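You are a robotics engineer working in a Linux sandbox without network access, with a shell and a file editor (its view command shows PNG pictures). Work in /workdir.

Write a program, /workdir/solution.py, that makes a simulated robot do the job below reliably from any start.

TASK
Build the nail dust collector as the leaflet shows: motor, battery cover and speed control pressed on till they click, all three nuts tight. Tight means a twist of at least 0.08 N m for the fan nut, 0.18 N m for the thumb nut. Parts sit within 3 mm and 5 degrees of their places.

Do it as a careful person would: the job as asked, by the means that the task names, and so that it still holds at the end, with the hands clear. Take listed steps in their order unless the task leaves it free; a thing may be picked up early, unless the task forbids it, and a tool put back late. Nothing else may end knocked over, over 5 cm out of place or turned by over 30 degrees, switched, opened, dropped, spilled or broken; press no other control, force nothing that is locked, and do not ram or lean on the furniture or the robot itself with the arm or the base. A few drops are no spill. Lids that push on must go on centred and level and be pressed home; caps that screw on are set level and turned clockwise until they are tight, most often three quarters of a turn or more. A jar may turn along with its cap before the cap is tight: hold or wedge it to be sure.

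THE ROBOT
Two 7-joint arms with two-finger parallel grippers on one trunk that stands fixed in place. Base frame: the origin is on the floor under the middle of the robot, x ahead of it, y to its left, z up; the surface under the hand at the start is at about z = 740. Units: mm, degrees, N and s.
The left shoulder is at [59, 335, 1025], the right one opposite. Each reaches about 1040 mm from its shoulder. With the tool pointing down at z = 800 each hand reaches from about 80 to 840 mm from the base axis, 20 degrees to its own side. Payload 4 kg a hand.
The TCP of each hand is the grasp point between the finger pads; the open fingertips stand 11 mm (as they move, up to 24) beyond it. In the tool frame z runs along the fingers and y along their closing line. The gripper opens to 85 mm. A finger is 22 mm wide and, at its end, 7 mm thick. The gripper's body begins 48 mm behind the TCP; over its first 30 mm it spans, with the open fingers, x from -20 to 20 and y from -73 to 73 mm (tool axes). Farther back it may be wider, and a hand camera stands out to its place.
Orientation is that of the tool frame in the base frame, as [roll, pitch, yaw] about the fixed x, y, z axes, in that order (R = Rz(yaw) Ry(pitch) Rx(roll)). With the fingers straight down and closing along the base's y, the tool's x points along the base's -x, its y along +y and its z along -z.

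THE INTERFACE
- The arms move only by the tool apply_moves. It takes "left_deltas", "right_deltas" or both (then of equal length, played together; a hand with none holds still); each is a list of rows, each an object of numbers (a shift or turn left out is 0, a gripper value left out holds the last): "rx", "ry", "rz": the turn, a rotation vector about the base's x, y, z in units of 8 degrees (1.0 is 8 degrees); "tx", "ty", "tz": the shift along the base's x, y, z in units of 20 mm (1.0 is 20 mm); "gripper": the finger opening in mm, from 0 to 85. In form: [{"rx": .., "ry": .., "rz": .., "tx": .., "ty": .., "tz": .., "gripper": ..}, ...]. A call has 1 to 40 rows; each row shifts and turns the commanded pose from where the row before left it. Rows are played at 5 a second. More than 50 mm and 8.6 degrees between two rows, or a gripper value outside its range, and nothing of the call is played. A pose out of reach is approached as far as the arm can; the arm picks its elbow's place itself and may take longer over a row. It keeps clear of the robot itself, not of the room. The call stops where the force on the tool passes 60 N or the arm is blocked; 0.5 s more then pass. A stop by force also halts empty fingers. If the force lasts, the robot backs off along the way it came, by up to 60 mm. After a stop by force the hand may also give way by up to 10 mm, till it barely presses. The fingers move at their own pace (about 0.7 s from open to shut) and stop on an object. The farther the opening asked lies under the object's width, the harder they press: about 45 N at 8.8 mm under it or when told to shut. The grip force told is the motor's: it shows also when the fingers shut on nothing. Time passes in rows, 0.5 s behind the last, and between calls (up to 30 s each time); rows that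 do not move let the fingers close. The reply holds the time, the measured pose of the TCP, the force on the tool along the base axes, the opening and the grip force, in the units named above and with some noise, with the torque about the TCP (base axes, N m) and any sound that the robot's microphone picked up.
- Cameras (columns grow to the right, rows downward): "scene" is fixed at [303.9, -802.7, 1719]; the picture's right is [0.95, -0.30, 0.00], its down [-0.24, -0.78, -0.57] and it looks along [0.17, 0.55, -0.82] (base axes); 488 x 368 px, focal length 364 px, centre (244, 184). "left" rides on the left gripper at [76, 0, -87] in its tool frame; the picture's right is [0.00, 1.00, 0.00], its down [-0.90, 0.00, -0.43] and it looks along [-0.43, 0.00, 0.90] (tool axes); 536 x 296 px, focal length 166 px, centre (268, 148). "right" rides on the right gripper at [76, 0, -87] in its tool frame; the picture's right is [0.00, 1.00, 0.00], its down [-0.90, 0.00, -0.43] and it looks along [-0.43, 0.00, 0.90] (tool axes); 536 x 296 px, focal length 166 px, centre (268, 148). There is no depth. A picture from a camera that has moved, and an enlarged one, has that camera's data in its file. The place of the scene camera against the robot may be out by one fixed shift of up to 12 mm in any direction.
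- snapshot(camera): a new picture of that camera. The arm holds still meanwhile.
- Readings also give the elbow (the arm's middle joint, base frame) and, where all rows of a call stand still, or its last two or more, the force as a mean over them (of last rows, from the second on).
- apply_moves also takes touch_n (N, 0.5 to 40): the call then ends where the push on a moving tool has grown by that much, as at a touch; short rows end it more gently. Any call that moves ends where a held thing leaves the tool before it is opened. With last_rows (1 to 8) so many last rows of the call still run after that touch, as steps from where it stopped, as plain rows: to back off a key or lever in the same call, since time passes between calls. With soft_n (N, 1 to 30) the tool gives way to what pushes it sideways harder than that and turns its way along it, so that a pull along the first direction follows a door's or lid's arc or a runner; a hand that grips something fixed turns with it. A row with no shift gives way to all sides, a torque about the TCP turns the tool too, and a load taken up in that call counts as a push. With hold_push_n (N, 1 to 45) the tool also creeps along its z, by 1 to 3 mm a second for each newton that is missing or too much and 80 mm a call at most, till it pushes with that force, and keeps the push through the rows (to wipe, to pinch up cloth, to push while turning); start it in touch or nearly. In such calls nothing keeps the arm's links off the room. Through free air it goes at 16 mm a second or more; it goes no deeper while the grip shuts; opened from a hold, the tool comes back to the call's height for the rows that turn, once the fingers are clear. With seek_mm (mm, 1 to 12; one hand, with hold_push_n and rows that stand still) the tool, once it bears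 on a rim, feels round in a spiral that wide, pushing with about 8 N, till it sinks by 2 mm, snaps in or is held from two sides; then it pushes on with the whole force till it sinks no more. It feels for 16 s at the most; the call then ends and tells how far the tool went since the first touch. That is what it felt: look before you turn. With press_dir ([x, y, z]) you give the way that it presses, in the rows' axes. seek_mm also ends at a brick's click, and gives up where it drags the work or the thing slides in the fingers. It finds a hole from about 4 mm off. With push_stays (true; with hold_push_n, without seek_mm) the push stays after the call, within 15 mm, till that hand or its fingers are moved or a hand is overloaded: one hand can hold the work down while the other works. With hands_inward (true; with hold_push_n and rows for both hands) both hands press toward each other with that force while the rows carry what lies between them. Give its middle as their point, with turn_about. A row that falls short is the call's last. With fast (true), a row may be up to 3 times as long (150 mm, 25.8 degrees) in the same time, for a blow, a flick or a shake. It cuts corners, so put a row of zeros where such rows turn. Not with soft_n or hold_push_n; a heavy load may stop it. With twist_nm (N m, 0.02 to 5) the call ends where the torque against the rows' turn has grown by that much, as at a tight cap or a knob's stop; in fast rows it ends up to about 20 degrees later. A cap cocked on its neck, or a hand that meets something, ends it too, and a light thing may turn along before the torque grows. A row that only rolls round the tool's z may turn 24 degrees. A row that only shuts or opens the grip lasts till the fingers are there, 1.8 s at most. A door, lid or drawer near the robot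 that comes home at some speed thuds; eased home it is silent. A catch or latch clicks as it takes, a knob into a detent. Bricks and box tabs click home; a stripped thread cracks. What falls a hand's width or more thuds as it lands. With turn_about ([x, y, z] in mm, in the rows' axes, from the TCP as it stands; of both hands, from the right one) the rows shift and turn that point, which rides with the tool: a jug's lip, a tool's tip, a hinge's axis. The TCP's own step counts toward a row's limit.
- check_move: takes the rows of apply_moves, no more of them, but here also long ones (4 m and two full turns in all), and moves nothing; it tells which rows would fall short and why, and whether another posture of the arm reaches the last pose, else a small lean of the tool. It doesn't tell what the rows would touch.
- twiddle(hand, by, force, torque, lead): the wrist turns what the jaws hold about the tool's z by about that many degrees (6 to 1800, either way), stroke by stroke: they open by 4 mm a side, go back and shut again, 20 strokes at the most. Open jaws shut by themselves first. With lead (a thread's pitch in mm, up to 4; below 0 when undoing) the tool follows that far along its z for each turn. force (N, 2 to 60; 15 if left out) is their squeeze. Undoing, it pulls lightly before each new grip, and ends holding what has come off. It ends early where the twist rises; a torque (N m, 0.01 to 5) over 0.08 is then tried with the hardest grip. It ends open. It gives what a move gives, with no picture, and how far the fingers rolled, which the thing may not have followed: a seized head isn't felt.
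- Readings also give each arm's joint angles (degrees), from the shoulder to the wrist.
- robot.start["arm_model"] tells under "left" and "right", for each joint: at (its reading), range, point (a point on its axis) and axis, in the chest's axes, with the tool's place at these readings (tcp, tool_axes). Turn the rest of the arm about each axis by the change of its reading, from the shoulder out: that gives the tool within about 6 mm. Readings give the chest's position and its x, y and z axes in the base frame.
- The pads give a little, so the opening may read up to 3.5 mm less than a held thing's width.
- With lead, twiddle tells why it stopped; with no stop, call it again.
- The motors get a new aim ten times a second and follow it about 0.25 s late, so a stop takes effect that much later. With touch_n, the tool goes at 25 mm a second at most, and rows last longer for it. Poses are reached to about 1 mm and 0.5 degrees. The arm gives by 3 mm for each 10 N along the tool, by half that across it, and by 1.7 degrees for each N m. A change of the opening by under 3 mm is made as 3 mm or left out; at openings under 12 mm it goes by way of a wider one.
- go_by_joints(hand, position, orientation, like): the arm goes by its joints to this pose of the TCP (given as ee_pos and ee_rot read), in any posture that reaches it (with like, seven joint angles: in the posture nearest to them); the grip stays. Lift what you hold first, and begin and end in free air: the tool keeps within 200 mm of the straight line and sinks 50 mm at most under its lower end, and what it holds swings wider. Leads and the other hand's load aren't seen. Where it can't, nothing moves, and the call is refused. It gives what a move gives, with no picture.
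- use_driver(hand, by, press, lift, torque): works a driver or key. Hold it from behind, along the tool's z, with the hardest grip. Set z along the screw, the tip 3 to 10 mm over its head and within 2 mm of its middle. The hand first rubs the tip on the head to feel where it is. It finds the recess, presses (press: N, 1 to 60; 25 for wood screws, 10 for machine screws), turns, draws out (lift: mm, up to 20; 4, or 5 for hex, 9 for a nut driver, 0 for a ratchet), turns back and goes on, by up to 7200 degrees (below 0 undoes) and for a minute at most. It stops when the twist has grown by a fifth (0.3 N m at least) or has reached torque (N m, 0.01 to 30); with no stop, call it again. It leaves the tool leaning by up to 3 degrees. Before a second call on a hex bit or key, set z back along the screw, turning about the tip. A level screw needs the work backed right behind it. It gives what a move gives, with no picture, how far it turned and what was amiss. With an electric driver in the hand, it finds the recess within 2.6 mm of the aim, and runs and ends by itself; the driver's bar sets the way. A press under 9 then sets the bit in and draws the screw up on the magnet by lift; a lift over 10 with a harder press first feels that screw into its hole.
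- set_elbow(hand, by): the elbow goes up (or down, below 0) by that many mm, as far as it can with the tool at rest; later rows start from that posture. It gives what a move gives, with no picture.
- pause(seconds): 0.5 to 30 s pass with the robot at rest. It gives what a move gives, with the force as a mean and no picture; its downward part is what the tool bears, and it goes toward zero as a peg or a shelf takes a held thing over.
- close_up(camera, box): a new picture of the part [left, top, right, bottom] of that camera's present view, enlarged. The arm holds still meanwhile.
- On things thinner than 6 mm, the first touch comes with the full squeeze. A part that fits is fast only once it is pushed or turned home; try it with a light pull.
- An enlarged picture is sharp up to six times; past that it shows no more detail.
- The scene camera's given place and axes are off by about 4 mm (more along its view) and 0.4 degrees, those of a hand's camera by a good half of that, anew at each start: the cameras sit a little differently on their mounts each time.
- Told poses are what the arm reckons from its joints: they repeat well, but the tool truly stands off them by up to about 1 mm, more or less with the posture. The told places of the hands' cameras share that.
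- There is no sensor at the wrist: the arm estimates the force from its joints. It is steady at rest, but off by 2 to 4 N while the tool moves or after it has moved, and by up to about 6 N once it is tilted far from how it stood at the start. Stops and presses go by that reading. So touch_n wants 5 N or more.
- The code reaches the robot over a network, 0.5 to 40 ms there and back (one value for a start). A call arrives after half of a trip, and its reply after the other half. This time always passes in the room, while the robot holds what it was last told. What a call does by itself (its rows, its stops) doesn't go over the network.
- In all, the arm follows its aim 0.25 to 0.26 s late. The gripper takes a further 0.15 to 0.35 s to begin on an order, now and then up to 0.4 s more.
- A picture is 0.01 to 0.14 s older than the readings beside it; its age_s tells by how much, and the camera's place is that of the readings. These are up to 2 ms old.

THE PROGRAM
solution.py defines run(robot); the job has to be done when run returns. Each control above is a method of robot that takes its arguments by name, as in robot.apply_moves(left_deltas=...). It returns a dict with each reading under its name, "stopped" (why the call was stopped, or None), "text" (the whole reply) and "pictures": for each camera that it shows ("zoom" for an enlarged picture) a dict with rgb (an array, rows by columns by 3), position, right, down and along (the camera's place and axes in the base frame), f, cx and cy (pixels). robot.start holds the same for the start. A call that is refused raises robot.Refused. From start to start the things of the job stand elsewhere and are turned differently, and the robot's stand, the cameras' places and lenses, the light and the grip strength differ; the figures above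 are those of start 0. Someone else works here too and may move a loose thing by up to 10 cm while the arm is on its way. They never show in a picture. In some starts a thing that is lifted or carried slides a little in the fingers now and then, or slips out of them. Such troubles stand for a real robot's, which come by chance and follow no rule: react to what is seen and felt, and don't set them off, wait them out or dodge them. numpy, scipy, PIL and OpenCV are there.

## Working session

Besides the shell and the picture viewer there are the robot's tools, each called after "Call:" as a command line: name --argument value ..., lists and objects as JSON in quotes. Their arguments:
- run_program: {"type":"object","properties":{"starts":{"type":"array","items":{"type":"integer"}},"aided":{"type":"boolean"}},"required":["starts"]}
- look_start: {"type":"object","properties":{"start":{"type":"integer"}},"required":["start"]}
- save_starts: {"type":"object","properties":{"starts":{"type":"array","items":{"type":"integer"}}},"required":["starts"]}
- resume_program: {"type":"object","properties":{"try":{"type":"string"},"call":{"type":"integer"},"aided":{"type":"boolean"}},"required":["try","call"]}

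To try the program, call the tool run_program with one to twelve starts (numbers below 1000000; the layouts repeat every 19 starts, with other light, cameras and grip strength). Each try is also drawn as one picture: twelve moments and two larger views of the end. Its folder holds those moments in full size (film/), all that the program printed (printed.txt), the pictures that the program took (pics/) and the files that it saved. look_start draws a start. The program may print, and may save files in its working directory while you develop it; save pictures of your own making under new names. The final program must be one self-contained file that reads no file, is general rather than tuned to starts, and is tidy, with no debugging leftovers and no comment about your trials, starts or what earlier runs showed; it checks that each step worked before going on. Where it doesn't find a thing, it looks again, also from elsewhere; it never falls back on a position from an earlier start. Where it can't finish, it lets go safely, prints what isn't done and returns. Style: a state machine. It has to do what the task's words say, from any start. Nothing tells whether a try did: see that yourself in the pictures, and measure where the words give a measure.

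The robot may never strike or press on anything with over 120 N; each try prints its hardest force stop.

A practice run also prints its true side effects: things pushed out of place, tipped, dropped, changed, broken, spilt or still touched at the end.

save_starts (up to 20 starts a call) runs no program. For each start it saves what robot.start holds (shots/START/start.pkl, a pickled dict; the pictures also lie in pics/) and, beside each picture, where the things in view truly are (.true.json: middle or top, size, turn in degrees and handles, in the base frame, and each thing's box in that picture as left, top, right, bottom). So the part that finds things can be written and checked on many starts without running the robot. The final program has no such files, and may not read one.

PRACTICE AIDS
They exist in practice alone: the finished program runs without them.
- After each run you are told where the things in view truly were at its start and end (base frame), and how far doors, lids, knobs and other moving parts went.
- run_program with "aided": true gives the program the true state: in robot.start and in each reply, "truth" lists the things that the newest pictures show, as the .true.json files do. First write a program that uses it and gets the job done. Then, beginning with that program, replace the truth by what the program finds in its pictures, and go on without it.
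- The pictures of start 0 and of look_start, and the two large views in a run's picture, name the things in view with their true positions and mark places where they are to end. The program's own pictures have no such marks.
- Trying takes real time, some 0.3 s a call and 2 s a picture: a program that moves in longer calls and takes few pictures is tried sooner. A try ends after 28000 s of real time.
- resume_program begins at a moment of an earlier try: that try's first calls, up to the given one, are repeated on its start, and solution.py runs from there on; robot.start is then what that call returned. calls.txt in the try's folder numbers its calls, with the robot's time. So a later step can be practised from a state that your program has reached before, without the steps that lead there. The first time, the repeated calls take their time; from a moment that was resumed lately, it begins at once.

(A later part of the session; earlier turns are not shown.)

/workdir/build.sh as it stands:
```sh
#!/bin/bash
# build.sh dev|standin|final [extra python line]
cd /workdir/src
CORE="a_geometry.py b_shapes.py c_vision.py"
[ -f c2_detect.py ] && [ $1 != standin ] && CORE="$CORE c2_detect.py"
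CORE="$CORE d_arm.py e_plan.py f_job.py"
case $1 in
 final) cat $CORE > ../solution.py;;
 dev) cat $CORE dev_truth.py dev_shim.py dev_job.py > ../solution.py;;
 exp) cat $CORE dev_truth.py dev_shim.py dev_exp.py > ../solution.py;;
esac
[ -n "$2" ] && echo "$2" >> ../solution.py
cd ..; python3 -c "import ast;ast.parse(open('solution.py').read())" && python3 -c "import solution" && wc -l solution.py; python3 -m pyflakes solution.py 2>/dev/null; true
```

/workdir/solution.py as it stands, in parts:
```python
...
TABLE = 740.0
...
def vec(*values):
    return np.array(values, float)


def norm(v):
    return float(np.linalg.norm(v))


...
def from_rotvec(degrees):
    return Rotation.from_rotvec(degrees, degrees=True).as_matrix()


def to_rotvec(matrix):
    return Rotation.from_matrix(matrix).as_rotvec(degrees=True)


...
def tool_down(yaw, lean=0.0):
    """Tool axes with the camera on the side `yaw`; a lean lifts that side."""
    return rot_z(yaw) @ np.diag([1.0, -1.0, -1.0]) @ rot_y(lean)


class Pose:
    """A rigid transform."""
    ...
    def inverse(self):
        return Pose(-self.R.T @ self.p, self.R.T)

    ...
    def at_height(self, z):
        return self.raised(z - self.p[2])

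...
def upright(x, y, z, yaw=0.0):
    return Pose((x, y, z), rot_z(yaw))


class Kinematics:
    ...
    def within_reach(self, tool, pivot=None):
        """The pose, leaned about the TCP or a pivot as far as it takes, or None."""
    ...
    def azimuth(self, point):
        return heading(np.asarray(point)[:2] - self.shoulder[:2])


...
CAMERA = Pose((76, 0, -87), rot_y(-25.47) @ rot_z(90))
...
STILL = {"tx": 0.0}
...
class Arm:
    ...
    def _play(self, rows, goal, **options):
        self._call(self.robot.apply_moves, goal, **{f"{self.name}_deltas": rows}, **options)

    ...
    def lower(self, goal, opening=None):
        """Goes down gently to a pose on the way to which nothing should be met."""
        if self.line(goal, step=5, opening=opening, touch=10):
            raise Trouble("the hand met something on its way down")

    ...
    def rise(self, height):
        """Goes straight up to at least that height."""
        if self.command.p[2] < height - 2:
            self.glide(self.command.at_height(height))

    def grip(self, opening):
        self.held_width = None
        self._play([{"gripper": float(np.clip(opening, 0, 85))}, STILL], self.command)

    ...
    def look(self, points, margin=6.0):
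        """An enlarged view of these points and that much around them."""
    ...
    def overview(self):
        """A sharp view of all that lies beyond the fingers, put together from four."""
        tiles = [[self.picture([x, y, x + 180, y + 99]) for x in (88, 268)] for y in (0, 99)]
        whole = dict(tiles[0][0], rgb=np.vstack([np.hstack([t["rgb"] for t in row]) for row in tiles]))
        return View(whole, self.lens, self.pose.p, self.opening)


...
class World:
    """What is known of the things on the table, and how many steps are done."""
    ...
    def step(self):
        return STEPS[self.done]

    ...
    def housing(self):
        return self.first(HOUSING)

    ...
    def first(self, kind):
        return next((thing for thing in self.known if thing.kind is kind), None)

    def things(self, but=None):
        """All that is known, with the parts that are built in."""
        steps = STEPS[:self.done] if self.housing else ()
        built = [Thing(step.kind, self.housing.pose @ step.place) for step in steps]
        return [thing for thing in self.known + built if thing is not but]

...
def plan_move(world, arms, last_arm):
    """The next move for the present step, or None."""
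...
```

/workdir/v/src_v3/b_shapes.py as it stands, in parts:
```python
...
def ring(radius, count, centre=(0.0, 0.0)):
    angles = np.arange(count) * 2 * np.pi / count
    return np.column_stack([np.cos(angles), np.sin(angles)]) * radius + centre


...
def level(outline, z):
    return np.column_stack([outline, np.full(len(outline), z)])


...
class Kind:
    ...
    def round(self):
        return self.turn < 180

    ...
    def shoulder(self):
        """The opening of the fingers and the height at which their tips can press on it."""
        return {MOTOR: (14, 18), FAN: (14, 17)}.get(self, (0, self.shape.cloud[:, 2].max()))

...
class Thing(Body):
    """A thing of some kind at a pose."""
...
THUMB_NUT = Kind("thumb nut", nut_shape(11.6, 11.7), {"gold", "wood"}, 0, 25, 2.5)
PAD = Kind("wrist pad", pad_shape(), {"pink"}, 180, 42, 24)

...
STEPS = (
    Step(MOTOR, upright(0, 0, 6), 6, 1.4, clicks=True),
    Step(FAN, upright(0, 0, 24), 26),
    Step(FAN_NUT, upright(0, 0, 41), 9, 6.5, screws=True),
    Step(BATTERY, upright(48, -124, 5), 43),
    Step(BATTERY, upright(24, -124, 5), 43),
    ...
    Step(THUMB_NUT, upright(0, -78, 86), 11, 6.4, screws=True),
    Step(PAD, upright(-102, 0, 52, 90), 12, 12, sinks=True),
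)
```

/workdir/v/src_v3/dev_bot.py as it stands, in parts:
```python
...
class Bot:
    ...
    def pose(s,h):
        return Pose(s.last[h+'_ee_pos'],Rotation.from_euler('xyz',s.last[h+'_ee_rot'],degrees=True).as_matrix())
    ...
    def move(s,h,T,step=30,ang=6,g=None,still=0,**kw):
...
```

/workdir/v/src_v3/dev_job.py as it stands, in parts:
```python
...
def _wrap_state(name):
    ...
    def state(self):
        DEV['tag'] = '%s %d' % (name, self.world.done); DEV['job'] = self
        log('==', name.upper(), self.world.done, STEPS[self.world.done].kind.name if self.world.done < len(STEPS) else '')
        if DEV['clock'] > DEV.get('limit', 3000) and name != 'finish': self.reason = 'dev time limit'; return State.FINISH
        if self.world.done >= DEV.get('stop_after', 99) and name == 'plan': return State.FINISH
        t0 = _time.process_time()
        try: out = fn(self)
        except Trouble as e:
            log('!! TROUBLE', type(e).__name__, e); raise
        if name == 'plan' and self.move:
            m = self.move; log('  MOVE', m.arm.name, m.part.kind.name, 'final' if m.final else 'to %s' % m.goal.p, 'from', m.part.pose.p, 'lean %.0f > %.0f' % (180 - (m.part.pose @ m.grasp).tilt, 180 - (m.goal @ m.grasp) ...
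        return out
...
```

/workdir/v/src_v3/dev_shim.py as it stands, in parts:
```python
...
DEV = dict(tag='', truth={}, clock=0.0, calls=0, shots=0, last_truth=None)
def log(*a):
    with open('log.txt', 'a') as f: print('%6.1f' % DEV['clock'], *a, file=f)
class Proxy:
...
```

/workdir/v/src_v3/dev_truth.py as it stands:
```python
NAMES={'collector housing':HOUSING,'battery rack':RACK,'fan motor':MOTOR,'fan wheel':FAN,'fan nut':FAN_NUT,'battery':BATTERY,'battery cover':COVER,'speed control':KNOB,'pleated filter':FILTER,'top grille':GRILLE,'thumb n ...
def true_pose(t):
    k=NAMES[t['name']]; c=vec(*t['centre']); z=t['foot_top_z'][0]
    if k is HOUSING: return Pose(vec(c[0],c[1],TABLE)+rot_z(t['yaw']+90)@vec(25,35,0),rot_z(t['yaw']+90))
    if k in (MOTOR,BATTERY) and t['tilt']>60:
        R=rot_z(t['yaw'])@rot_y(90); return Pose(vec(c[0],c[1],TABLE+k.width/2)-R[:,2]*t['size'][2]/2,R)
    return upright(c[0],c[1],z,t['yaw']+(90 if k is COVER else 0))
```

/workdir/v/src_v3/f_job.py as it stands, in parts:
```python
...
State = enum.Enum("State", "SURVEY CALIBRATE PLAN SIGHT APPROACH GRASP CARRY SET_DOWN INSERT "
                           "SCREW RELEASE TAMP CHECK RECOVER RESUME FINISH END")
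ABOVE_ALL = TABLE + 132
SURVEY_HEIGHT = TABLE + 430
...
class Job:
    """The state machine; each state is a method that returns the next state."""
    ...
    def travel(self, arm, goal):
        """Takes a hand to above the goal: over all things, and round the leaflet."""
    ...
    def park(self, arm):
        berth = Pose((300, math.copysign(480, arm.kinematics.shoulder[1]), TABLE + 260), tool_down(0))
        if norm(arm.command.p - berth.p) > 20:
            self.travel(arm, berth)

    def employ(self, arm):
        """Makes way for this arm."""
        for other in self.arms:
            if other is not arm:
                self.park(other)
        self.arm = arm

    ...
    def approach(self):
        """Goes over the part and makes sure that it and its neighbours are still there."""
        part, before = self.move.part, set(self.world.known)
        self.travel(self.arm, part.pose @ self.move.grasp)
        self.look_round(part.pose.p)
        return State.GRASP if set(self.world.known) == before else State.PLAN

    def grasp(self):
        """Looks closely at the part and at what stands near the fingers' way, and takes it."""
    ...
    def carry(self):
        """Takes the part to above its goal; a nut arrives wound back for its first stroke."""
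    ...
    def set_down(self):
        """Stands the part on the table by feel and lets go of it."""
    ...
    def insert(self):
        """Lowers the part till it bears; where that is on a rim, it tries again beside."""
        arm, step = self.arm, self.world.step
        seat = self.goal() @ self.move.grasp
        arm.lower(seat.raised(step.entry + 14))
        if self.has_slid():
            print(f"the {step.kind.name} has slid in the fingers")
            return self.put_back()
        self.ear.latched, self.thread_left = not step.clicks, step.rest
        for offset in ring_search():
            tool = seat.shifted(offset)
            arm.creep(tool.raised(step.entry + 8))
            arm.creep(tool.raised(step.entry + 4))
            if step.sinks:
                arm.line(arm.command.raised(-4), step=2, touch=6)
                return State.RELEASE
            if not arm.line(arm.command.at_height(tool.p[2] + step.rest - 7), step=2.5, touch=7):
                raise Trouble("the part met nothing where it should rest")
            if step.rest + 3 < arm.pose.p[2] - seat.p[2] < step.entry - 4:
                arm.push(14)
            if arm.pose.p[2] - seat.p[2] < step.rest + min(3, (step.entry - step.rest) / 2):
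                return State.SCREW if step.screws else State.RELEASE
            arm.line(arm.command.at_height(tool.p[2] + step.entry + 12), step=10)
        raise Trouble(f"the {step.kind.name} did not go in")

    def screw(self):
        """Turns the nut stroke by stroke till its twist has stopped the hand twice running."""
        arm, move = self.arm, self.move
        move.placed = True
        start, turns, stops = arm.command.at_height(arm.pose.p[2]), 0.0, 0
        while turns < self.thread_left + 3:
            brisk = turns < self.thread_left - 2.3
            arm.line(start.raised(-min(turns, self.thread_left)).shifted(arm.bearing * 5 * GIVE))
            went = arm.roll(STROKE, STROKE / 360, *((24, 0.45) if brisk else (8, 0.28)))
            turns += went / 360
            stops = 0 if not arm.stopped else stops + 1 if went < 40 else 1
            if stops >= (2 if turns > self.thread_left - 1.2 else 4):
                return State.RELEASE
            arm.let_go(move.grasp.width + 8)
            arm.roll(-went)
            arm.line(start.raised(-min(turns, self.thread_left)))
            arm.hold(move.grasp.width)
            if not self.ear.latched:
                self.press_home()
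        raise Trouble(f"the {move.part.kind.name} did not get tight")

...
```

```bash
cd /workdir && cat > v/strokes.py <<'E'
import sys,re,glob
for f in sorted(glob.glob('runs/%s_start*/log.txt'%sys.argv[1])):
    L=open(f).read().splitlines(); cur=None; out=[]; y0=None
    for l in L:
        if '== ' in l:
            if cur: print(f[9:16],cur,' '.join(out))
            cur=l.split('== SCREW')[1][:3] if '== SCREW' in l and (len(sys.argv)<3 or l.split('== SCREW')[1].split()[0] in sys.argv[2:]) else None; out=[]
        elif cur:
            m=re.search(r'yaw ([-\d.]+) .*Mz ([-\d.]+) w ([\d.]+)/(\d+)',l)
            if not m: continue
            y=float(m.group(1))
            if 'twist_nm' in l: out.append('%.0f%s'%(((y0-y+20)%360-20) if y0 is not None else 288,'!' if 'STOP' in l else '')); g=m.group(4)
            if 'heard' in l: out.append('<'+l.split('heard:')[1].strip()+'>')
            y0=y
E
python3 v/strokes.py 026
```

```text
start1/  2  288 <pop> <snap> 288 288 288 288 288 288 152! 5!
start1/  11 288 288 288 288 288 288 93! 288 18! 10!
start1/  12 288 288 288 288 288 288 170! 277! 14!
start10  2  288 288 288 288 288 288 288 <pop> <snap> 53! 288 <pop> <snap> 1! 4!
start10  11 288 288 288 288 163! 288 288 282! 8!
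start10  12 288 288 288 288 288 288 288 160! 18!
start11  2  <pop> 288 <snap> 288 288 288 288 288 53! 288 <pop> <snap> 84! 18!
start2/  2  288 288 288 <pop> <snap> 288 288 288 288 150! 4!
start4/  2  288 288 <pop> <snap> 289 288 288 288 69! <pop> <snap> 288 95! 7!
start4/  11 288 288 288 288 288 288 288 158! 17!
start4/  12 288 288 288 288 288 288 45! 288 42! 56! 15!
start5/  2  288 288 288 288 <pop> <snap> 288 288 288 288 <pop> <snap> 22! 27!
start5/  11 288 288 288 288 288 288 288 167! 17!
start5/  12 288 288 288 288 288 288 288 171! 26!
start6/  2  288 <snap> 288 288 288 288 288 288 176! 3!
start6/  11 288 288 288 288 288 288 245! 201! 17!
start6/  12 288 288 288 288 288 288 206! 247! 28!
start7/  2  288 <snap> 288 288 288 288 288 288 160! 5!
start7/  11 288 288 288 288 288 288 288 88! 72! 18!
start7/  12 288 288 288 288 288 288 288 27! 135! 31!
```

```bash
cd /workdir && python3 - <<'E'
def sub(f,a,b):
    s=open(f).read(); assert s.count(a)==1,(f,a,s.count(a)); open(f,'w').write(s.replace(a,b))
sub('src/b_shapes.py','{"pink"}, 180, 42, 24)','{"pink"}, 180, 43, 19)')
sub('src/b_shapes.py','upright(-102, 0, 52, 90), 12, 12, sinks=True)','upright(-101.5, 0, 52, 90), 17, 17, sinks=True)')
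f='src/f_job.py'
sub(f,'tool.p[2] + step.rest - 7), step=2.5','tool.p[2] + step.rest - 12), step=2.5')
sub(f,'if stops >= (2 if turns > self.thread_left - 1.2 else 4):','if stops >= (3 if turns > self.thread_left - 1.2 else 5):')
E
cat > src/dev_drop.py <<'E'


# ---- dev: drop experiment ----
import random
def run(robot):
    r = Proxy(robot); job = Job(r); world = job.world
    rng = random.Random(int(os.getcwd().split('start')[-1]) + 1000)
    state = State.SURVEY
    while state is not State.PLAN: state = getattr(job, state.name.lower())()
    def truth_all():
        o = r.snapshot(camera='scene'); T = list(o['truth']); T += r.snapshot(camera=job.arm.name)['truth']
        return list({(t['name'], tuple(t['centre'])): t for t in T}.values())
    World.things = lambda self, but=None: [t for t in self.known + self.fallen if t is not but]
    world.fallen = []
    for index in range(len(STEPS)):
        world.done = index; job.tries = 0; world.lost_at = None
        for attempt in range(4):
            try:
                if not world.first(world.step.kind): break
                job.move = plan_move(world, job.arms, job.arm)
                if job.move is None: break
                job.employ(job.move.arm); move, arm = job.move, job.arm
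                if job.approach() is not State.GRASP or job.grasp() is not State.CARRY: continue
                if not move.final and rng.random() < 0.6:
                    job.carry(); job.set_down(); continue
                before = truth_all(); u = rng.uniform(0.0, 1.05)
                hang = max(25.0, norm(move.grasp.p)); arm.rise(ABOVE_ALL + hang)
                goal = (job.goal() @ move.grasp).at_height(ABOVE_ALL + hang); a = arm.command
                turn = to_rotvec(goal.R @ a.R.T) * (not move.final)
                n = max(2, math.ceil(norm(goal.p - a.p) / 28), math.ceil(norm(turn) / 6)); k = min(n, max(0, round(u * n) - 1))
                row = dict(zip(('tx', 'ty', 'tz', 'rx', 'ry', 'rz'), map(float, [*((goal.p - a.p) / n / 20), *(turn / n / 8)])))
                rows = [dict(row) for _ in range(n)] + [dict(STILL), dict(STILL)]; rows[k]['gripper'] = move.grasp.width + 5.0
                arm.held_width = None
                arm._play(rows[:40], Pose(goal.p, from_rotvec(turn) @ a.R)); at = arm.pose.p
                r.pause(seconds=3)
                job.park(arm); after = truth_all()
                def changed(A, B): return [t for t in A if not any(s['name'] == t['name'] and norm(vec(*s['centre']) - t['centre']) < 3 and abs(s['tilt'] - t['tilt']) < 5 for s in B)]
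                new = changed(after, before); H = world.housing.pose.inverse()
                log('DROP', move.part.kind.name, 'u %.2f' % u, 'from', H(a.p)[:2].round().tolist(), '|', *['%s %s z%s t%d;' % (t['name'], H(vec(*t['centre']))[:2].round().astype(int).tolist(), [int(z - TABLE) for z in t['foot_top_z']], t['tilt']) for t in new])
                world.known.remove(move.part)
                mine = [t for t in new if NAMES.get(t['name']) is move.part.kind]
                if mine:
                    t = min(mine, key=lambda t: norm(vec(*t['centre']) - at)); c = vec(*t['centre'])
                    DEV['tag'] = 'drop %d' % index; DEV['extra'] = dict(target=t, known=[(x.kind.name, x.pose.p, x.pose.R) for x in world.things()])
                    job.employ(min(job.arms, key=lambda arm: norm(arm.kinematics.shoulder[:2] - c[:2]))); arm = job.arm; arm.grip(85)
                    job.move = None; R = tool_down(0, 11)
                    job.travel(arm, Pose(vec(*c[:2], SURVEY_HEIGHT) - R @ CAMERA.p, R)); arm.overview()
                    for turn in (-120, 0, 120):
                        R = tool_down(arm.kinematics.azimuth(c) + turn); tool = Pose(vec(*c[:2], ABOVE_ALL + 30) - 15 * R[:, 0], R)
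                        job.travel(arm, arm.kinematics.within_reach(tool, c) or tool)
                        arm.look(level(ring(move.part.shape.radius + 10, 8, c[:2]), c[2]), 10)
                    DEV['extra'] = None
                    world.fallen.append(Thing(move.part.kind, true_pose(t)))
                for t in new:
                    for x in list(world.loose):
                        if NAMES.get(t['name']) is x.kind and t not in mine and norm(x.pose.p[:2] - t['centre'][:2]) < 60 and t['tilt'] > 10:
                            world.known.remove(x); world.fallen.append(Thing(x.kind, true_pose(t)))
                break
            except Trouble as e:
                log('!! TROUBLE', e)
                try:
                    if job.arm.held_width: job.arm.grip(85)
                    job.arm.rise(ABOVE_ALL + 25)
                except Trouble: pass
            except Exception:
                log(traceback.format_exc()); break
    log('END')
E
sed -i 's|^ exp)| drop) cat $CORE dev_truth.py dev_shim.py dev_job.py dev_drop.py > ../solution.py;;\n exp)|' build.sh; ./build.sh drop; free -m | head -2
```

```text
2036 solution.py
               total        used        free      shared  buff/cache   available
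Mem:            3984         353        3459          13         403        3630
```

Call:
run_program --starts '[0,3,8,9,12,13,14,15,16,18]' --aided true

```text
start 0: the program ran to its end; ended at 1041 s after 580 calls; force stops 0; side effects: dc dial on the floor; picture: runs/027_start0/film.png
truly, at the start (base frame, mm): fan wheel middle [488.0, 206.0, 748.0], turned -99.0 degrees; battery middle [667.0, -493.0, 772.0], turned -144.0 degrees; battery middle [727.0, -327.0, 772.0], turned 129.0 degrees; battery middle [706.0, -245.0, 772.0], turned -23.0 degrees; pleated filter middle [440.0, -329.0, 752.0], turned -86.0 degrees; pleated filter middle [546.0, -444.0, 752.0], turned -82.0 degrees; top grille middle [686.0, 168.0, 748.0], turned -127.0 degrees; wrist pad middle [447.0, -537.0, 755.0], turned -171.0 degrees; fan motor middle [722.0, -36.0, 758.0], turned -83.0 degrees; fan nut middle [401.0, 95.0, 746.0], turned 82.0 degrees; battery cover middle [661.0, -658.0, 756.0], turned 134.0 degrees; speed control middle [369.0, -189.0, 748.0], turned -146.0 degrees; thumb nut middle [510.0, 10.0, 746.0], turned 77.0 degrees; thumb nut middle [432.0, -92.0, 746.0], turned 42.0 degrees; collector housing middle [565.0, -151.0, 788.0], turned -90.0 degrees; battery rack middle [655.0, -360.0, 751.0], turned -90.0 degrees
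truly, at the end (base frame, mm): fan wheel middle [499.0, 160.0, 748.0], turned -94.0 degrees; battery middle [666.0, -381.0, 771.0], turned -153.0 degrees; battery middle [759.0, -289.0, 749.0], turned -129.0 degrees; battery middle [602.0, -377.0, 749.0], turned 12.0 degrees; pleated filter middle [467.0, -387.0, 753.0], turned -97.0 degrees; pleated filter middle [560.0, -307.0, 752.0], turned -92.0 degrees; top grille middle [666.0, 109.0, 748.0], turned -127.0 degrees; wrist pad middle [468.0, -306.0, 766.0], turned -176.0 degrees; fan motor middle [481.0, 79.0, 758.0], turned -39.0 degrees; fan nut middle [428.0, 5.0, 746.0], turned 22.0 degrees; battery cover middle [654.0, -595.0, 756.0], turned 133.0 degrees; thumb nut middle [586.0, -67.0, 752.0], turned -147.0 degrees; thumb nut middle [543.0, -131.0, 758.0], turned -36.0 degrees; collector housing middle [565.0, -151.0, 788.0], turned -90.0 degrees; battery rack middle [655.0, -360.0, 751.0], turned -90.0 degrees; dust collector leaflet middle [879.0, -209.0, 873.0], turned -87.0 degrees

start 3: the program ran to its end; ended at 494 s after 260 calls; force stops 0; side effects: none; picture: runs/027_start3/film.png
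truly, at the start (base frame, mm): fan wheel middle [376.0, 383.0, 748.0], turned -32.0 degrees; battery middle [379.0, -35.0, 772.0], turned 166.0 degrees; battery middle [679.0, 99.0, 772.0], turned -27.0 degrees; battery middle [637.0, -139.0, 772.0], turned -168.0 degrees; pleated filter middle [366.0, -208.0, 752.0], turned 84.0 degrees; pleated filter middle [445.0, -334.0, 752.0], turned -97.0 degrees; top grille middle [588.0, 277.0, 748.0], turned -70.0 degrees; wrist pad middle [575.0, -515.0, 755.0], turned 17.0 degrees; fan motor middle [325.0, -54.0, 758.0], turned -31.0 degrees; fan nut middle [323.0, -121.0, 746.0], turned 65.0 degrees; battery cover middle [625.0, -391.0, 756.0], turned -46.0 degrees; speed control middle [367.0, 28.0, 748.0], turned -46.0 degrees; thumb nut middle [273.0, -116.0, 746.0], turned -99.0 degrees; thumb nut middle [399.0, 157.0, 746.0], turned 69.0 degrees; collector housing middle [515.0, -1.0, 788.0], turned -90.0 degrees; battery rack middle [628.0, -209.0, 751.0], turned -88.0 degrees
truly, at the end (base frame, mm): fan wheel middle [505.0, 183.0, 750.0], turned -66.0 degrees; battery middle [679.0, 99.0, 772.0], turned -27.0 degrees; pleated filter middle [366.0, -208.0, 752.0], turned 84.0 degrees; pleated filter middle [445.0, -334.0, 752.0], turned -97.0 degrees; top grille middle [589.0, 277.0, 748.0], turned -70.0 degrees; wrist pad middle [575.0, -515.0, 755.0], turned 17.0 degrees; fan motor middle [534.0, 268.0, 761.0], turned -2.0 degrees; fan nut middle [450.0, -33.0, 798.0], turned 60.0 degrees; battery cover middle [625.0, -391.0, 756.0], turned -46.0 degrees; speed control middle [367.0, 28.0, 748.0], turned -46.0 degrees; thumb nut middle [273.0, -116.0, 746.0], turned -99.0 degrees; thumb nut middle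 [400.0, 157.0, 746.0], turned 66.0 degrees; battery rack middle [628.0, -209.0, 751.0], turned -88.0 degrees

start 8: the program ran to its end; ended at 1147 s after 638 calls; force stops 0; side effects: none; picture: runs/027_start8/film.png
truly, at the start (base frame, mm): fan wheel middle [408.0, 310.0, 748.0], turned 113.0 degrees; battery middle [683.0, 12.0, 772.0], turned 120.0 degrees; battery middle [681.0, -32.0, 772.0], turned 59.0 degrees; battery middle [352.0, -149.0, 772.0], turned -55.0 degrees; pleated filter middle [457.0, -146.0, 752.0], turned -63.0 degrees; pleated filter middle [462.0, -279.0, 752.0], turned -95.0 degrees; top grille middle [599.0, 314.0, 748.0], turned 99.0 degrees; wrist pad middle [422.0, -418.0, 755.0], turned -93.0 degrees; fan motor middle [334.0, -8.0, 758.0], turned -1.0 degrees; fan nut middle [313.0, 62.0, 746.0], turned 24.0 degrees; battery cover middle [609.0, -292.0, 756.0], turned -61.0 degrees; speed control middle [300.0, -105.0, 748.0], turned 153.0 degrees; thumb nut middle [304.0, 325.0, 746.0], turned -175.0 degrees; thumb nut middle [345.0, 137.0, 746.0], turned -153.0 degrees; collector housing middle [515.0, 49.0, 788.0], turned -90.0 degrees; battery rack middle [605.0, -160.0, 751.0], turned -90.0 degrees
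truly, at the end (base frame, mm): fan wheel middle [480.0, 158.0, 831.0], turned 84.0 degrees; battery middle [654.0, -137.0, 749.0], turned 49.0 degrees; battery middle [423.0, -99.0, 749.0], turned -52.0 degrees; pleated filter middle [530.0, -179.0, 754.0], turned 55.0 degrees; pleated filter middle [474.0, -287.0, 753.0], turned 178.0 degrees; top grille middle [588.0, 269.0, 759.0], turned 97.0 degrees; wrist pad middle [360.0, -395.0, 755.0], turned -95.0 degrees; fan motor middle [341.0, -31.0, 758.0], turned -124.0 degrees; battery cover middle [609.0, -292.0, 756.0], turned -61.0 degrees; speed control middle [437.0, -58.0, 748.0], turned 151.0 degrees; thumb nut middle [429.0, 222.0, 746.0], turned 115.0 degrees; thumb nut middle [376.0, 140.0, 746.0], turned -159.0 degrees; battery rack middle [605.0, -160.0, 751.0], turned -90.0 degrees; collector housing middle [515.0, 49.0, 788.0], turned -90.0 degrees

start 9: the program ran to its end; ended at 504 s after 276 calls; force stops 0; side effects: none; picture: runs/027_start9/film.png
truly, at the start (base frame, mm): fan wheel middle [488.0, 194.0, 748.0], turned -109.0 degrees; battery middle [660.0, -295.0, 772.0], turned -110.0 degrees; battery middle [348.0, -132.0, 772.0], turned -178.0 degrees; battery middle [655.0, -338.0, 772.0], turned -37.0 degrees; pleated filter middle [431.0, -356.0, 752.0], turned -91.0 degrees; pleated filter middle [508.0, -483.0, 752.0], turned -97.0 degrees; top grille middle [674.0, 148.0, 748.0], turned 105.0 degrees; wrist pad middle [497.0, -662.0, 755.0], turned 27.0 degrees; fan motor middle [435.0, 20.0, 758.0], turned -92.0 degrees; fan nut middle [319.0, -15.0, 746.0], turned -113.0 degrees; battery cover middle [313.0, -430.0, 756.0], turned 2.0 degrees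; speed control middle [317.0, -293.0, 748.0], turned -145.0 degrees; thumb nut middle [307.0, 192.0, 746.0], turned 19.0 degrees; thumb nut middle [377.0, -225.0, 746.0], turned -85.0 degrees; collector housing middle [515.0, -151.0, 788.0], turned -90.0 degrees; battery rack middle [605.0, -360.0, 751.0], turned -90.0 degrees
truly, at the end (base frame, mm):

start 12: the program ran to its end; ended at 922 s after 492 calls; force stops 0; side effects: none; picture: runs/027_start12/film.png
truly, at the start (base frame, mm): fan wheel middle [416.0, 69.0, 748.0], turned -45.0 degrees; battery middle [405.0, -252.0, 772.0], turned 114.0 degrees; battery middle [700.0, -242.0, 772.0], turned -76.0 degrees; battery middle [539.0, -554.0, 772.0], turned 84.0 degrees; pleated filter middle [436.0, -346.0, 752.0], turned -81.0 degrees; pleated filter middle [501.0, -464.0, 752.0], turned -82.0 degrees; top grille middle [696.0, 128.0, 748.0], turned 178.0 degrees; wrist pad middle [613.0, -647.0, 755.0], turned 160.0 degrees; fan motor middle [491.0, 239.0, 758.0], turned 128.0 degrees; fan nut middle [429.0, -103.0, 746.0], turned 116.0 degrees; battery cover middle [655.0, -504.0, 756.0], turned -127.0 degrees; speed control middle [385.0, -496.0, 748.0], turned -122.0 degrees; thumb nut middle [523.0, 40.0, 746.0], turned -173.0 degrees; thumb nut middle [556.0, -329.0, 746.0], turned 37.0 degrees; collector housing middle [565.0, -151.0, 788.0], turned -90.0 degrees; battery rack middle [655.0, -360.0, 751.0], turned -90.0 degrees
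truly, at the end (base frame, mm): fan wheel middle [457.0, 24.0, 748.0], turned -52.0 degrees; battery middle [659.0, -322.0, 771.0], turned 102.0 degrees; battery middle [611.0, -444.0, 749.0], turned 100.0 degrees; pleated filter middle [506.0, -324.0, 760.0], turned -101.0 degrees; pleated filter middle [514.0, -411.0, 753.0], turned -86.0 degrees; top grille middle [659.0, 48.0, 748.0], turned 175.0 degrees; wrist pad middle [613.0, -647.0, 755.0], turned 160.0 degrees; fan motor middle [530.0, 148.0, 762.0], turned -61.0 degrees; battery cover middle [606.0, -547.0, 756.0], turned -128.0 degrees; speed control middle [431.0, -396.0, 752.0], turned -41.0 degrees; thumb nut middle [590.0, -38.0, 838.0], turned -160.0 degrees; battery rack middle [657.0, -360.0, 751.0], turned -90.0 degrees

start 13: the program ran to its end; ended at 999 s after 549 calls; force stops 0; side effects: dc nut on the floor; picture: runs/027_start13/film.png
truly, at the start (base frame, mm): fan wheel middle [390.0, 344.0, 748.0], turned 144.0 degrees; battery middle [677.0, -8.0, 772.0], turned -113.0 degrees; battery middle [550.0, -291.0, 772.0], turned 177.0 degrees; battery middle [343.0, -91.0, 772.0], turned 105.0 degrees; pleated filter middle [433.0, -259.0, 752.0], turned -86.0 degrees; pleated filter middle [440.0, -355.0, 752.0], turned -90.0 degrees; top grille middle [598.0, 330.0, 748.0], turned 34.0 degrees; wrist pad middle [469.0, -488.0, 755.0], turned -54.0 degrees; fan motor middle [582.0, 177.0, 758.0], turned -64.0 degrees; fan nut middle [316.0, 50.0, 746.0], turned -15.0 degrees; battery cover middle [641.0, -403.0, 756.0], turned 12.0 degrees; speed control middle [330.0, -32.0, 748.0], turned 134.0 degrees; collector housing middle [515.0, -51.0, 788.0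], turned -90.0 degrees; battery rack middle [605.0, -260.0, 751.0], turned -90.0 degrees; dust collector leaflet middle [834.0, -41.0, 873.0], turned -93.0 degrees
truly, at the end (base frame, mm): fan wheel middle [399.0, 107.0, 764.0], turned -5.0 degrees; battery middle [599.0, -207.0, 771.0], turned -179.0 degrees; battery middle [566.0, -330.0, 749.0], turned -180.0 degrees; battery middle [476.0, -123.0, 814.0], turned 87.0 degrees; pleated filter middle [533.0, -28.0, 795.0], turned -98.0 degrees; pleated filter middle [451.0, -309.0, 753.0], turned -83.0 degrees; top grille middle [583.0, 243.0, 748.0], turned 34.0 degrees; wrist pad middle [458.0, -220.0, 755.0], turned -20.0 degrees; fan motor middle [464.0, 182.0, 762.0], turned 159.0 degrees; battery cover middle [733.0, -370.0, 756.0], turned 18.0 degrees; speed control middle [281.0, 25.0, 748.0], turned -46.0 degrees; thumb nut middle [734.0, -62.0, 752.0], turned 70.0 degrees; battery rack middle [605.0, -260.0, 751.0], turned -90.0 degrees; collector housing middle [515.0, -51.0, 788.0], turned -90.0 degrees; dust collector leaflet middle [836.0, -41.0, 873.0], turned -93.0 degrees

start 14: the program ran to its end; ended at 1251 s after 673 calls; force stops 0; side effects: none; picture: runs/027_start14/film.png
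truly, at the start (base frame, mm): fan wheel middle [542.0, 396.0, 748.0], turned 121.0 degrees; battery middle [405.0, -191.0, 772.0], turned -112.0 degrees; battery middle [440.0, -49.0, 772.0], turned 34.0 degrees; battery middle [645.0, -269.0, 772.0], turned 32.0 degrees; pleated filter middle [501.0, -205.0, 752.0], turned -87.0 degrees; pleated filter middle [530.0, -309.0, 752.0], turned -86.0 degrees; top grille middle [768.0, 336.0, 748.0], turned -129.0 degrees; wrist pad middle [580.0, -444.0, 755.0], turned -50.0 degrees; fan motor middle [416.0, 166.0, 758.0], turned 111.0 degrees; fan nut middle [774.0, -67.0, 746.0], turned 78.0 degrees; battery cover middle [797.0, -344.0, 756.0], turned -69.0 degrees; speed control middle [497.0, 168.0, 748.0], turned 117.0 degrees; thumb nut middle [617.0, 156.0, 746.0], turned -31.0 degrees; thumb nut middle [650.0, -170.0, 746.0], turned -96.0 degrees; collector housing middle [615.0, -1.0, 788.0], turned -90.0 degrees; battery rack middle [705.0, -210.0, 751.0], turned -90.0 degrees
truly, at the end (base frame, mm): fan wheel middle [554.0, 355.0, 748.0], turned 112.0 degrees; battery middle [526.0, -95.0, 749.0], turned 27.0 degrees; battery middle [480.0, -102.0, 749.0], turned -34.0 degrees; battery middle [628.0, -250.0, 749.0], turned -27.0 degrees; pleated filter middle [514.0, -192.0, 752.0], turned -101.0 degrees; pleated filter middle [634.0, 5.0, 800.0], turned -26.0 degrees; top grille middle [711.0, 244.0, 748.0], turned -65.0 degrees; wrist pad middle [559.0, -273.0, 763.0], turned -35.0 degrees; fan motor middle [600.0, 199.0, 762.0], turned 79.0 degrees; battery cover middle [552.0, -147.0, 757.0], turned 83.0 degrees; speed control middle [540.0, -1.0, 804.0], turned 91.0 degrees; thumb nut middle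 [702.0, 124.0, 752.0], turned -67.0 degrees; thumb nut middle [545.0, -146.0, 780.0], turned -168.0 degrees; battery rack middle [705.0, -210.0, 751.0], turned -90.0 degrees; collector housing middle [617.0, -11.0, 788.0], turned -93.0 degrees

start 15: the program ran to its end; ended at 1013 s after 575 calls; force stops 0; side effects: none; picture: runs/027_start15/film.png
truly, at the start (base frame, mm): fan wheel middle [370.0, 351.0, 748.0], turned -76.0 degrees; battery middle [507.0, -259.0, 772.0], turned 172.0 degrees; battery middle [522.0, 162.0, 772.0], turned -3.0 degrees; battery middle [652.0, -317.0, 772.0], turned -61.0 degrees; pleated filter middle [399.0, -187.0, 752.0], turned -93.0 degrees; pleated filter middle [296.0, -403.0, 752.0], turned 2.0 degrees; top grille middle [575.0, 363.0, 748.0], turned 149.0 degrees; wrist pad middle [503.0, -457.0, 755.0], turned -176.0 degrees; fan motor middle [309.0, 174.0, 758.0], turned -69.0 degrees; fan nut middle [351.0, 241.0, 746.0], turned -125.0 degrees; battery cover middle [415.0, -313.0, 756.0], turned 97.0 degrees; speed control middle [326.0, -104.0, 748.0], turned 178.0 degrees; thumb nut middle [573.0, 195.0, 746.0], turned 157.0 degrees; thumb nut middle [306.0, -3.0, 746.0], turned 66.0 degrees; collector housing middle [465.0, -1.0, 788.0], turned -90.0 degrees; battery rack middle [555.0, -210.0, 751.0], turned -90.0 degrees
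truly, at the end (base frame, mm): fan wheel middle [492.0, 33.0, 761.0], turned -75.0 degrees; battery middle [428.0, -268.0, 749.0], turned 10.0 degrees; battery middle [535.0, -47.0, 855.0], turned -8.0 degrees; battery middle [496.0, -231.0, 749.0], turned -129.0 degrees; pleated filter middle [460.0, -4.0, 836.0], turned -92.0 degrees; pleated filter middle [334.0, -177.0, 774.0], turned 12.0 degrees; top grille middle [605.0, 393.0, 748.0], turned 180.0 degrees; wrist pad middle [503.0, -457.0, 755.0], turned -176.0 degrees; fan motor middle [458.0, 239.0, 762.0], turned 86.0 degrees; fan nut middle [440.0, 112.0, 829.0], turned -138.0 degrees; battery cover middle [452.0, -353.0, 756.0], turned 105.0 degrees; speed control middle [423.0, -95.0, 790.0], turned 171.0 degrees; thumb nut middle [573.0, 195.0, 746.0], turned 157.0 degrees; thumb nut middle [306.0, -3.0, 746.0], turned 66.0 degrees; battery rack middle [555.0, -210.0, 751.0], turned -90.0 degrees

start 16: the program ran to its end; ended at 999 s after 548 calls; force stops 0; side effects: dc cell on the floor; picture: runs/027_start16/film.png
truly, at the start (base frame, mm): fan wheel middle [362.0, 295.0, 748.0], turned 96.0 degrees; battery middle [324.0, -58.0, 772.0], turned -74.0 degrees; battery middle [680.0, -34.0, 772.0], turned -25.0 degrees; battery middle [343.0, -147.0, 772.0], turned 90.0 degrees; pleated filter middle [461.0, -273.0, 752.0], turned -153.0 degrees; pleated filter middle [329.0, -277.0, 752.0], turned -161.0 degrees; top grille middle [604.0, 169.0, 748.0], turned 4.0 degrees; wrist pad middle [544.0, -537.0, 755.0], turned -50.0 degrees; fan motor middle [360.0, 114.0, 758.0], turned -138.0 degrees; fan nut middle [660.0, 14.0, 746.0], turned -50.0 degrees; battery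 cover middle [698.0, -379.0, 756.0], turned -108.0 degrees; speed control middle [380.0, -93.0, 748.0], turned -158.0 degrees; thumb nut middle [332.0, 34.0, 746.0], turned -24.0 degrees; thumb nut middle [384.0, -2.0, 746.0], turned -140.0 degrees; collector housing middle [515.0, -51.0, 788.0], turned -90.0 degrees; battery rack middle [605.0, -260.0, 751.0], turned -90.0 degrees
truly, at the end (base frame, mm): fan wheel middle [425.0, 167.0, 748.0], turned 107.0 degrees; battery middle [484.0, -220.0, 749.0], turned 0.0 degrees; battery middle [343.0, -147.0, 772.0], turned 90.0 degrees; pleated filter middle [510.0, -266.0, 758.0], turned 117.0 degrees; pleated filter middle [513.0, -36.0, 802.0], turned 179.0 degrees; top grille middle [565.0, 51.0, 841.0], turned 5.0 degrees; wrist pad middle [523.0, -404.0, 755.0], turned -57.0 degrees; fan motor middle [360.0, 114.0, 758.0], turned -138.0 degrees; fan nut middle [556.0, 21.0, 752.0], turned 61.0 degrees; battery cover middle [652.0, -212.0, 756.0], turned 30.0 degrees; speed control middle [380.0, -114.0, 752.0], turned 109.0 degrees; thumb nut middle [444.0, 46.0, 801.0], turned -10.0 degrees; battery rack middle [605.0, -260.0, 751.0], turned -91.0 degrees; collector housing middle [515.0, -51.0, 788.0], turned -90.0 degrees

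start 18: the program ran to its end; ended at 656 s after 346 calls; force stops 0; side effects: none; picture: runs/027_start18/film.png
truly, at the start (base frame, mm): fan wheel middle [486.0, 381.0, 748.0], turned 66.0 degrees; battery middle [719.0, -311.0, 772.0], turned -16.0 degrees; battery middle [773.0, -126.0, 772.0], turned -159.0 degrees; battery middle [484.0, -405.0, 772.0], turned -86.0 degrees; pleated filter middle [482.0, -141.0, 752.0], turned -91.0 degrees; pleated filter middle [541.0, -251.0, 752.0], turned -72.0 degrees; top grille middle [691.0, 312.0, 748.0], turned 67.0 degrees; wrist pad middle [566.0, -355.0, 755.0], turned -2.0 degrees; fan motor middle [417.0, 59.0, 758.0], turned 52.0 degrees; fan nut middle [536.0, 205.0, 746.0], turned -158.0 degrees; battery cover middle [422.0, -310.0, 756.0], turned 162.0 degrees; speed control middle [480.0, 6.0, 748.0], turned -135.0 degrees; thumb nut middle [445.0, 276.0, 746.0], turned -108.0 degrees; thumb nut middle [419.0, 206.0, 746.0], turned -81.0 degrees; collector housing middle [615.0, 49.0, 788.0], turned -90.0 degrees; battery rack middle [705.0, -160.0, 751.0], turned -90.0 degrees
truly, at the end (base frame, mm): fan wheel middle [640.0, 85.0, 754.0], turned 50.0 degrees; battery middle [677.0, -128.0, 749.0], turned -4.0 degrees; battery middle [589.0, -188.0, 749.0], turned 109.0 degrees; pleated filter middle [465.0, -130.0, 753.0], turned -83.0 degrees; pleated filter middle [541.0, -254.0, 753.0], turned -73.0 degrees; top grille middle [691.0, 312.0, 748.0], turned 67.0 degrees; wrist pad middle [566.0, -355.0, 755.0], turned -2.0 degrees; fan motor middle [391.0, 105.0, 753.0], turned -85.0 degrees; fan nut middle [598.0, 138.0, 758.0], turned 177.0 degrees; battery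 cover middle [558.0, -122.0, 765.0], turned 98.0 degrees; speed control middle [480.0, 6.0, 748.0], turned -135.0 degrees; thumb nut middle [445.0, 276.0, 746.0], turned -108.0 degrees; thumb nut middle [419.0, 206.0, 746.0], turned -81.0 degrees; battery rack middle [709.0, -160.0, 751.0], turned -90.0 degrees; collector housing middle [615.0, 49.0, 788.0], turned -90.0 degrees
```

```bash
cd /workdir
grep -h "DROP" runs/027_start*/log.txt | sed -E 's/^ *[0-9.]+ DROP //; s/from \[[^]]*\] //; s/pleated //; s/collector //; s/battery cover/cover/g; s/speed control/knob/g; s/, /,/g' | sort -s -k1,2 | awk -F'|' '{n=split($1,a," u "); sub(a[1]" ","",$2); printf "%s u%s|%s\n", a[1], a[2], substr($2,1,70)}' | paste - - | column -t -s$'\t' | cut -c1-170; grep -h "TROUBLE\|Error" runs/027_start*/log.txt | cut -c8-100 | sort | uniq -c | sort -rn | head
```

```text
     26 ror: list.remove(x): x not in list
      8 !! TROUBLE the part slipped out of the fingers
      8 !! TROUBLE Slipped the part slipped out of the fingers
      6 !! TROUBLE the hand met something on its way down
      6 !! TROUBLE Trouble the hand met something on its way down
      3 !! TROUBLE the battery cover was not where it had been seen
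      3 !! TROUBLE a pose was out of reach
      3 !! TROUBLE Trouble the battery cover was not where it had been seen
      2 !! TROUBLE the battery was not where it had been seen
      2 !! TROUBLE Trouble the battery was not where it had been seenbash: column: command not found
```

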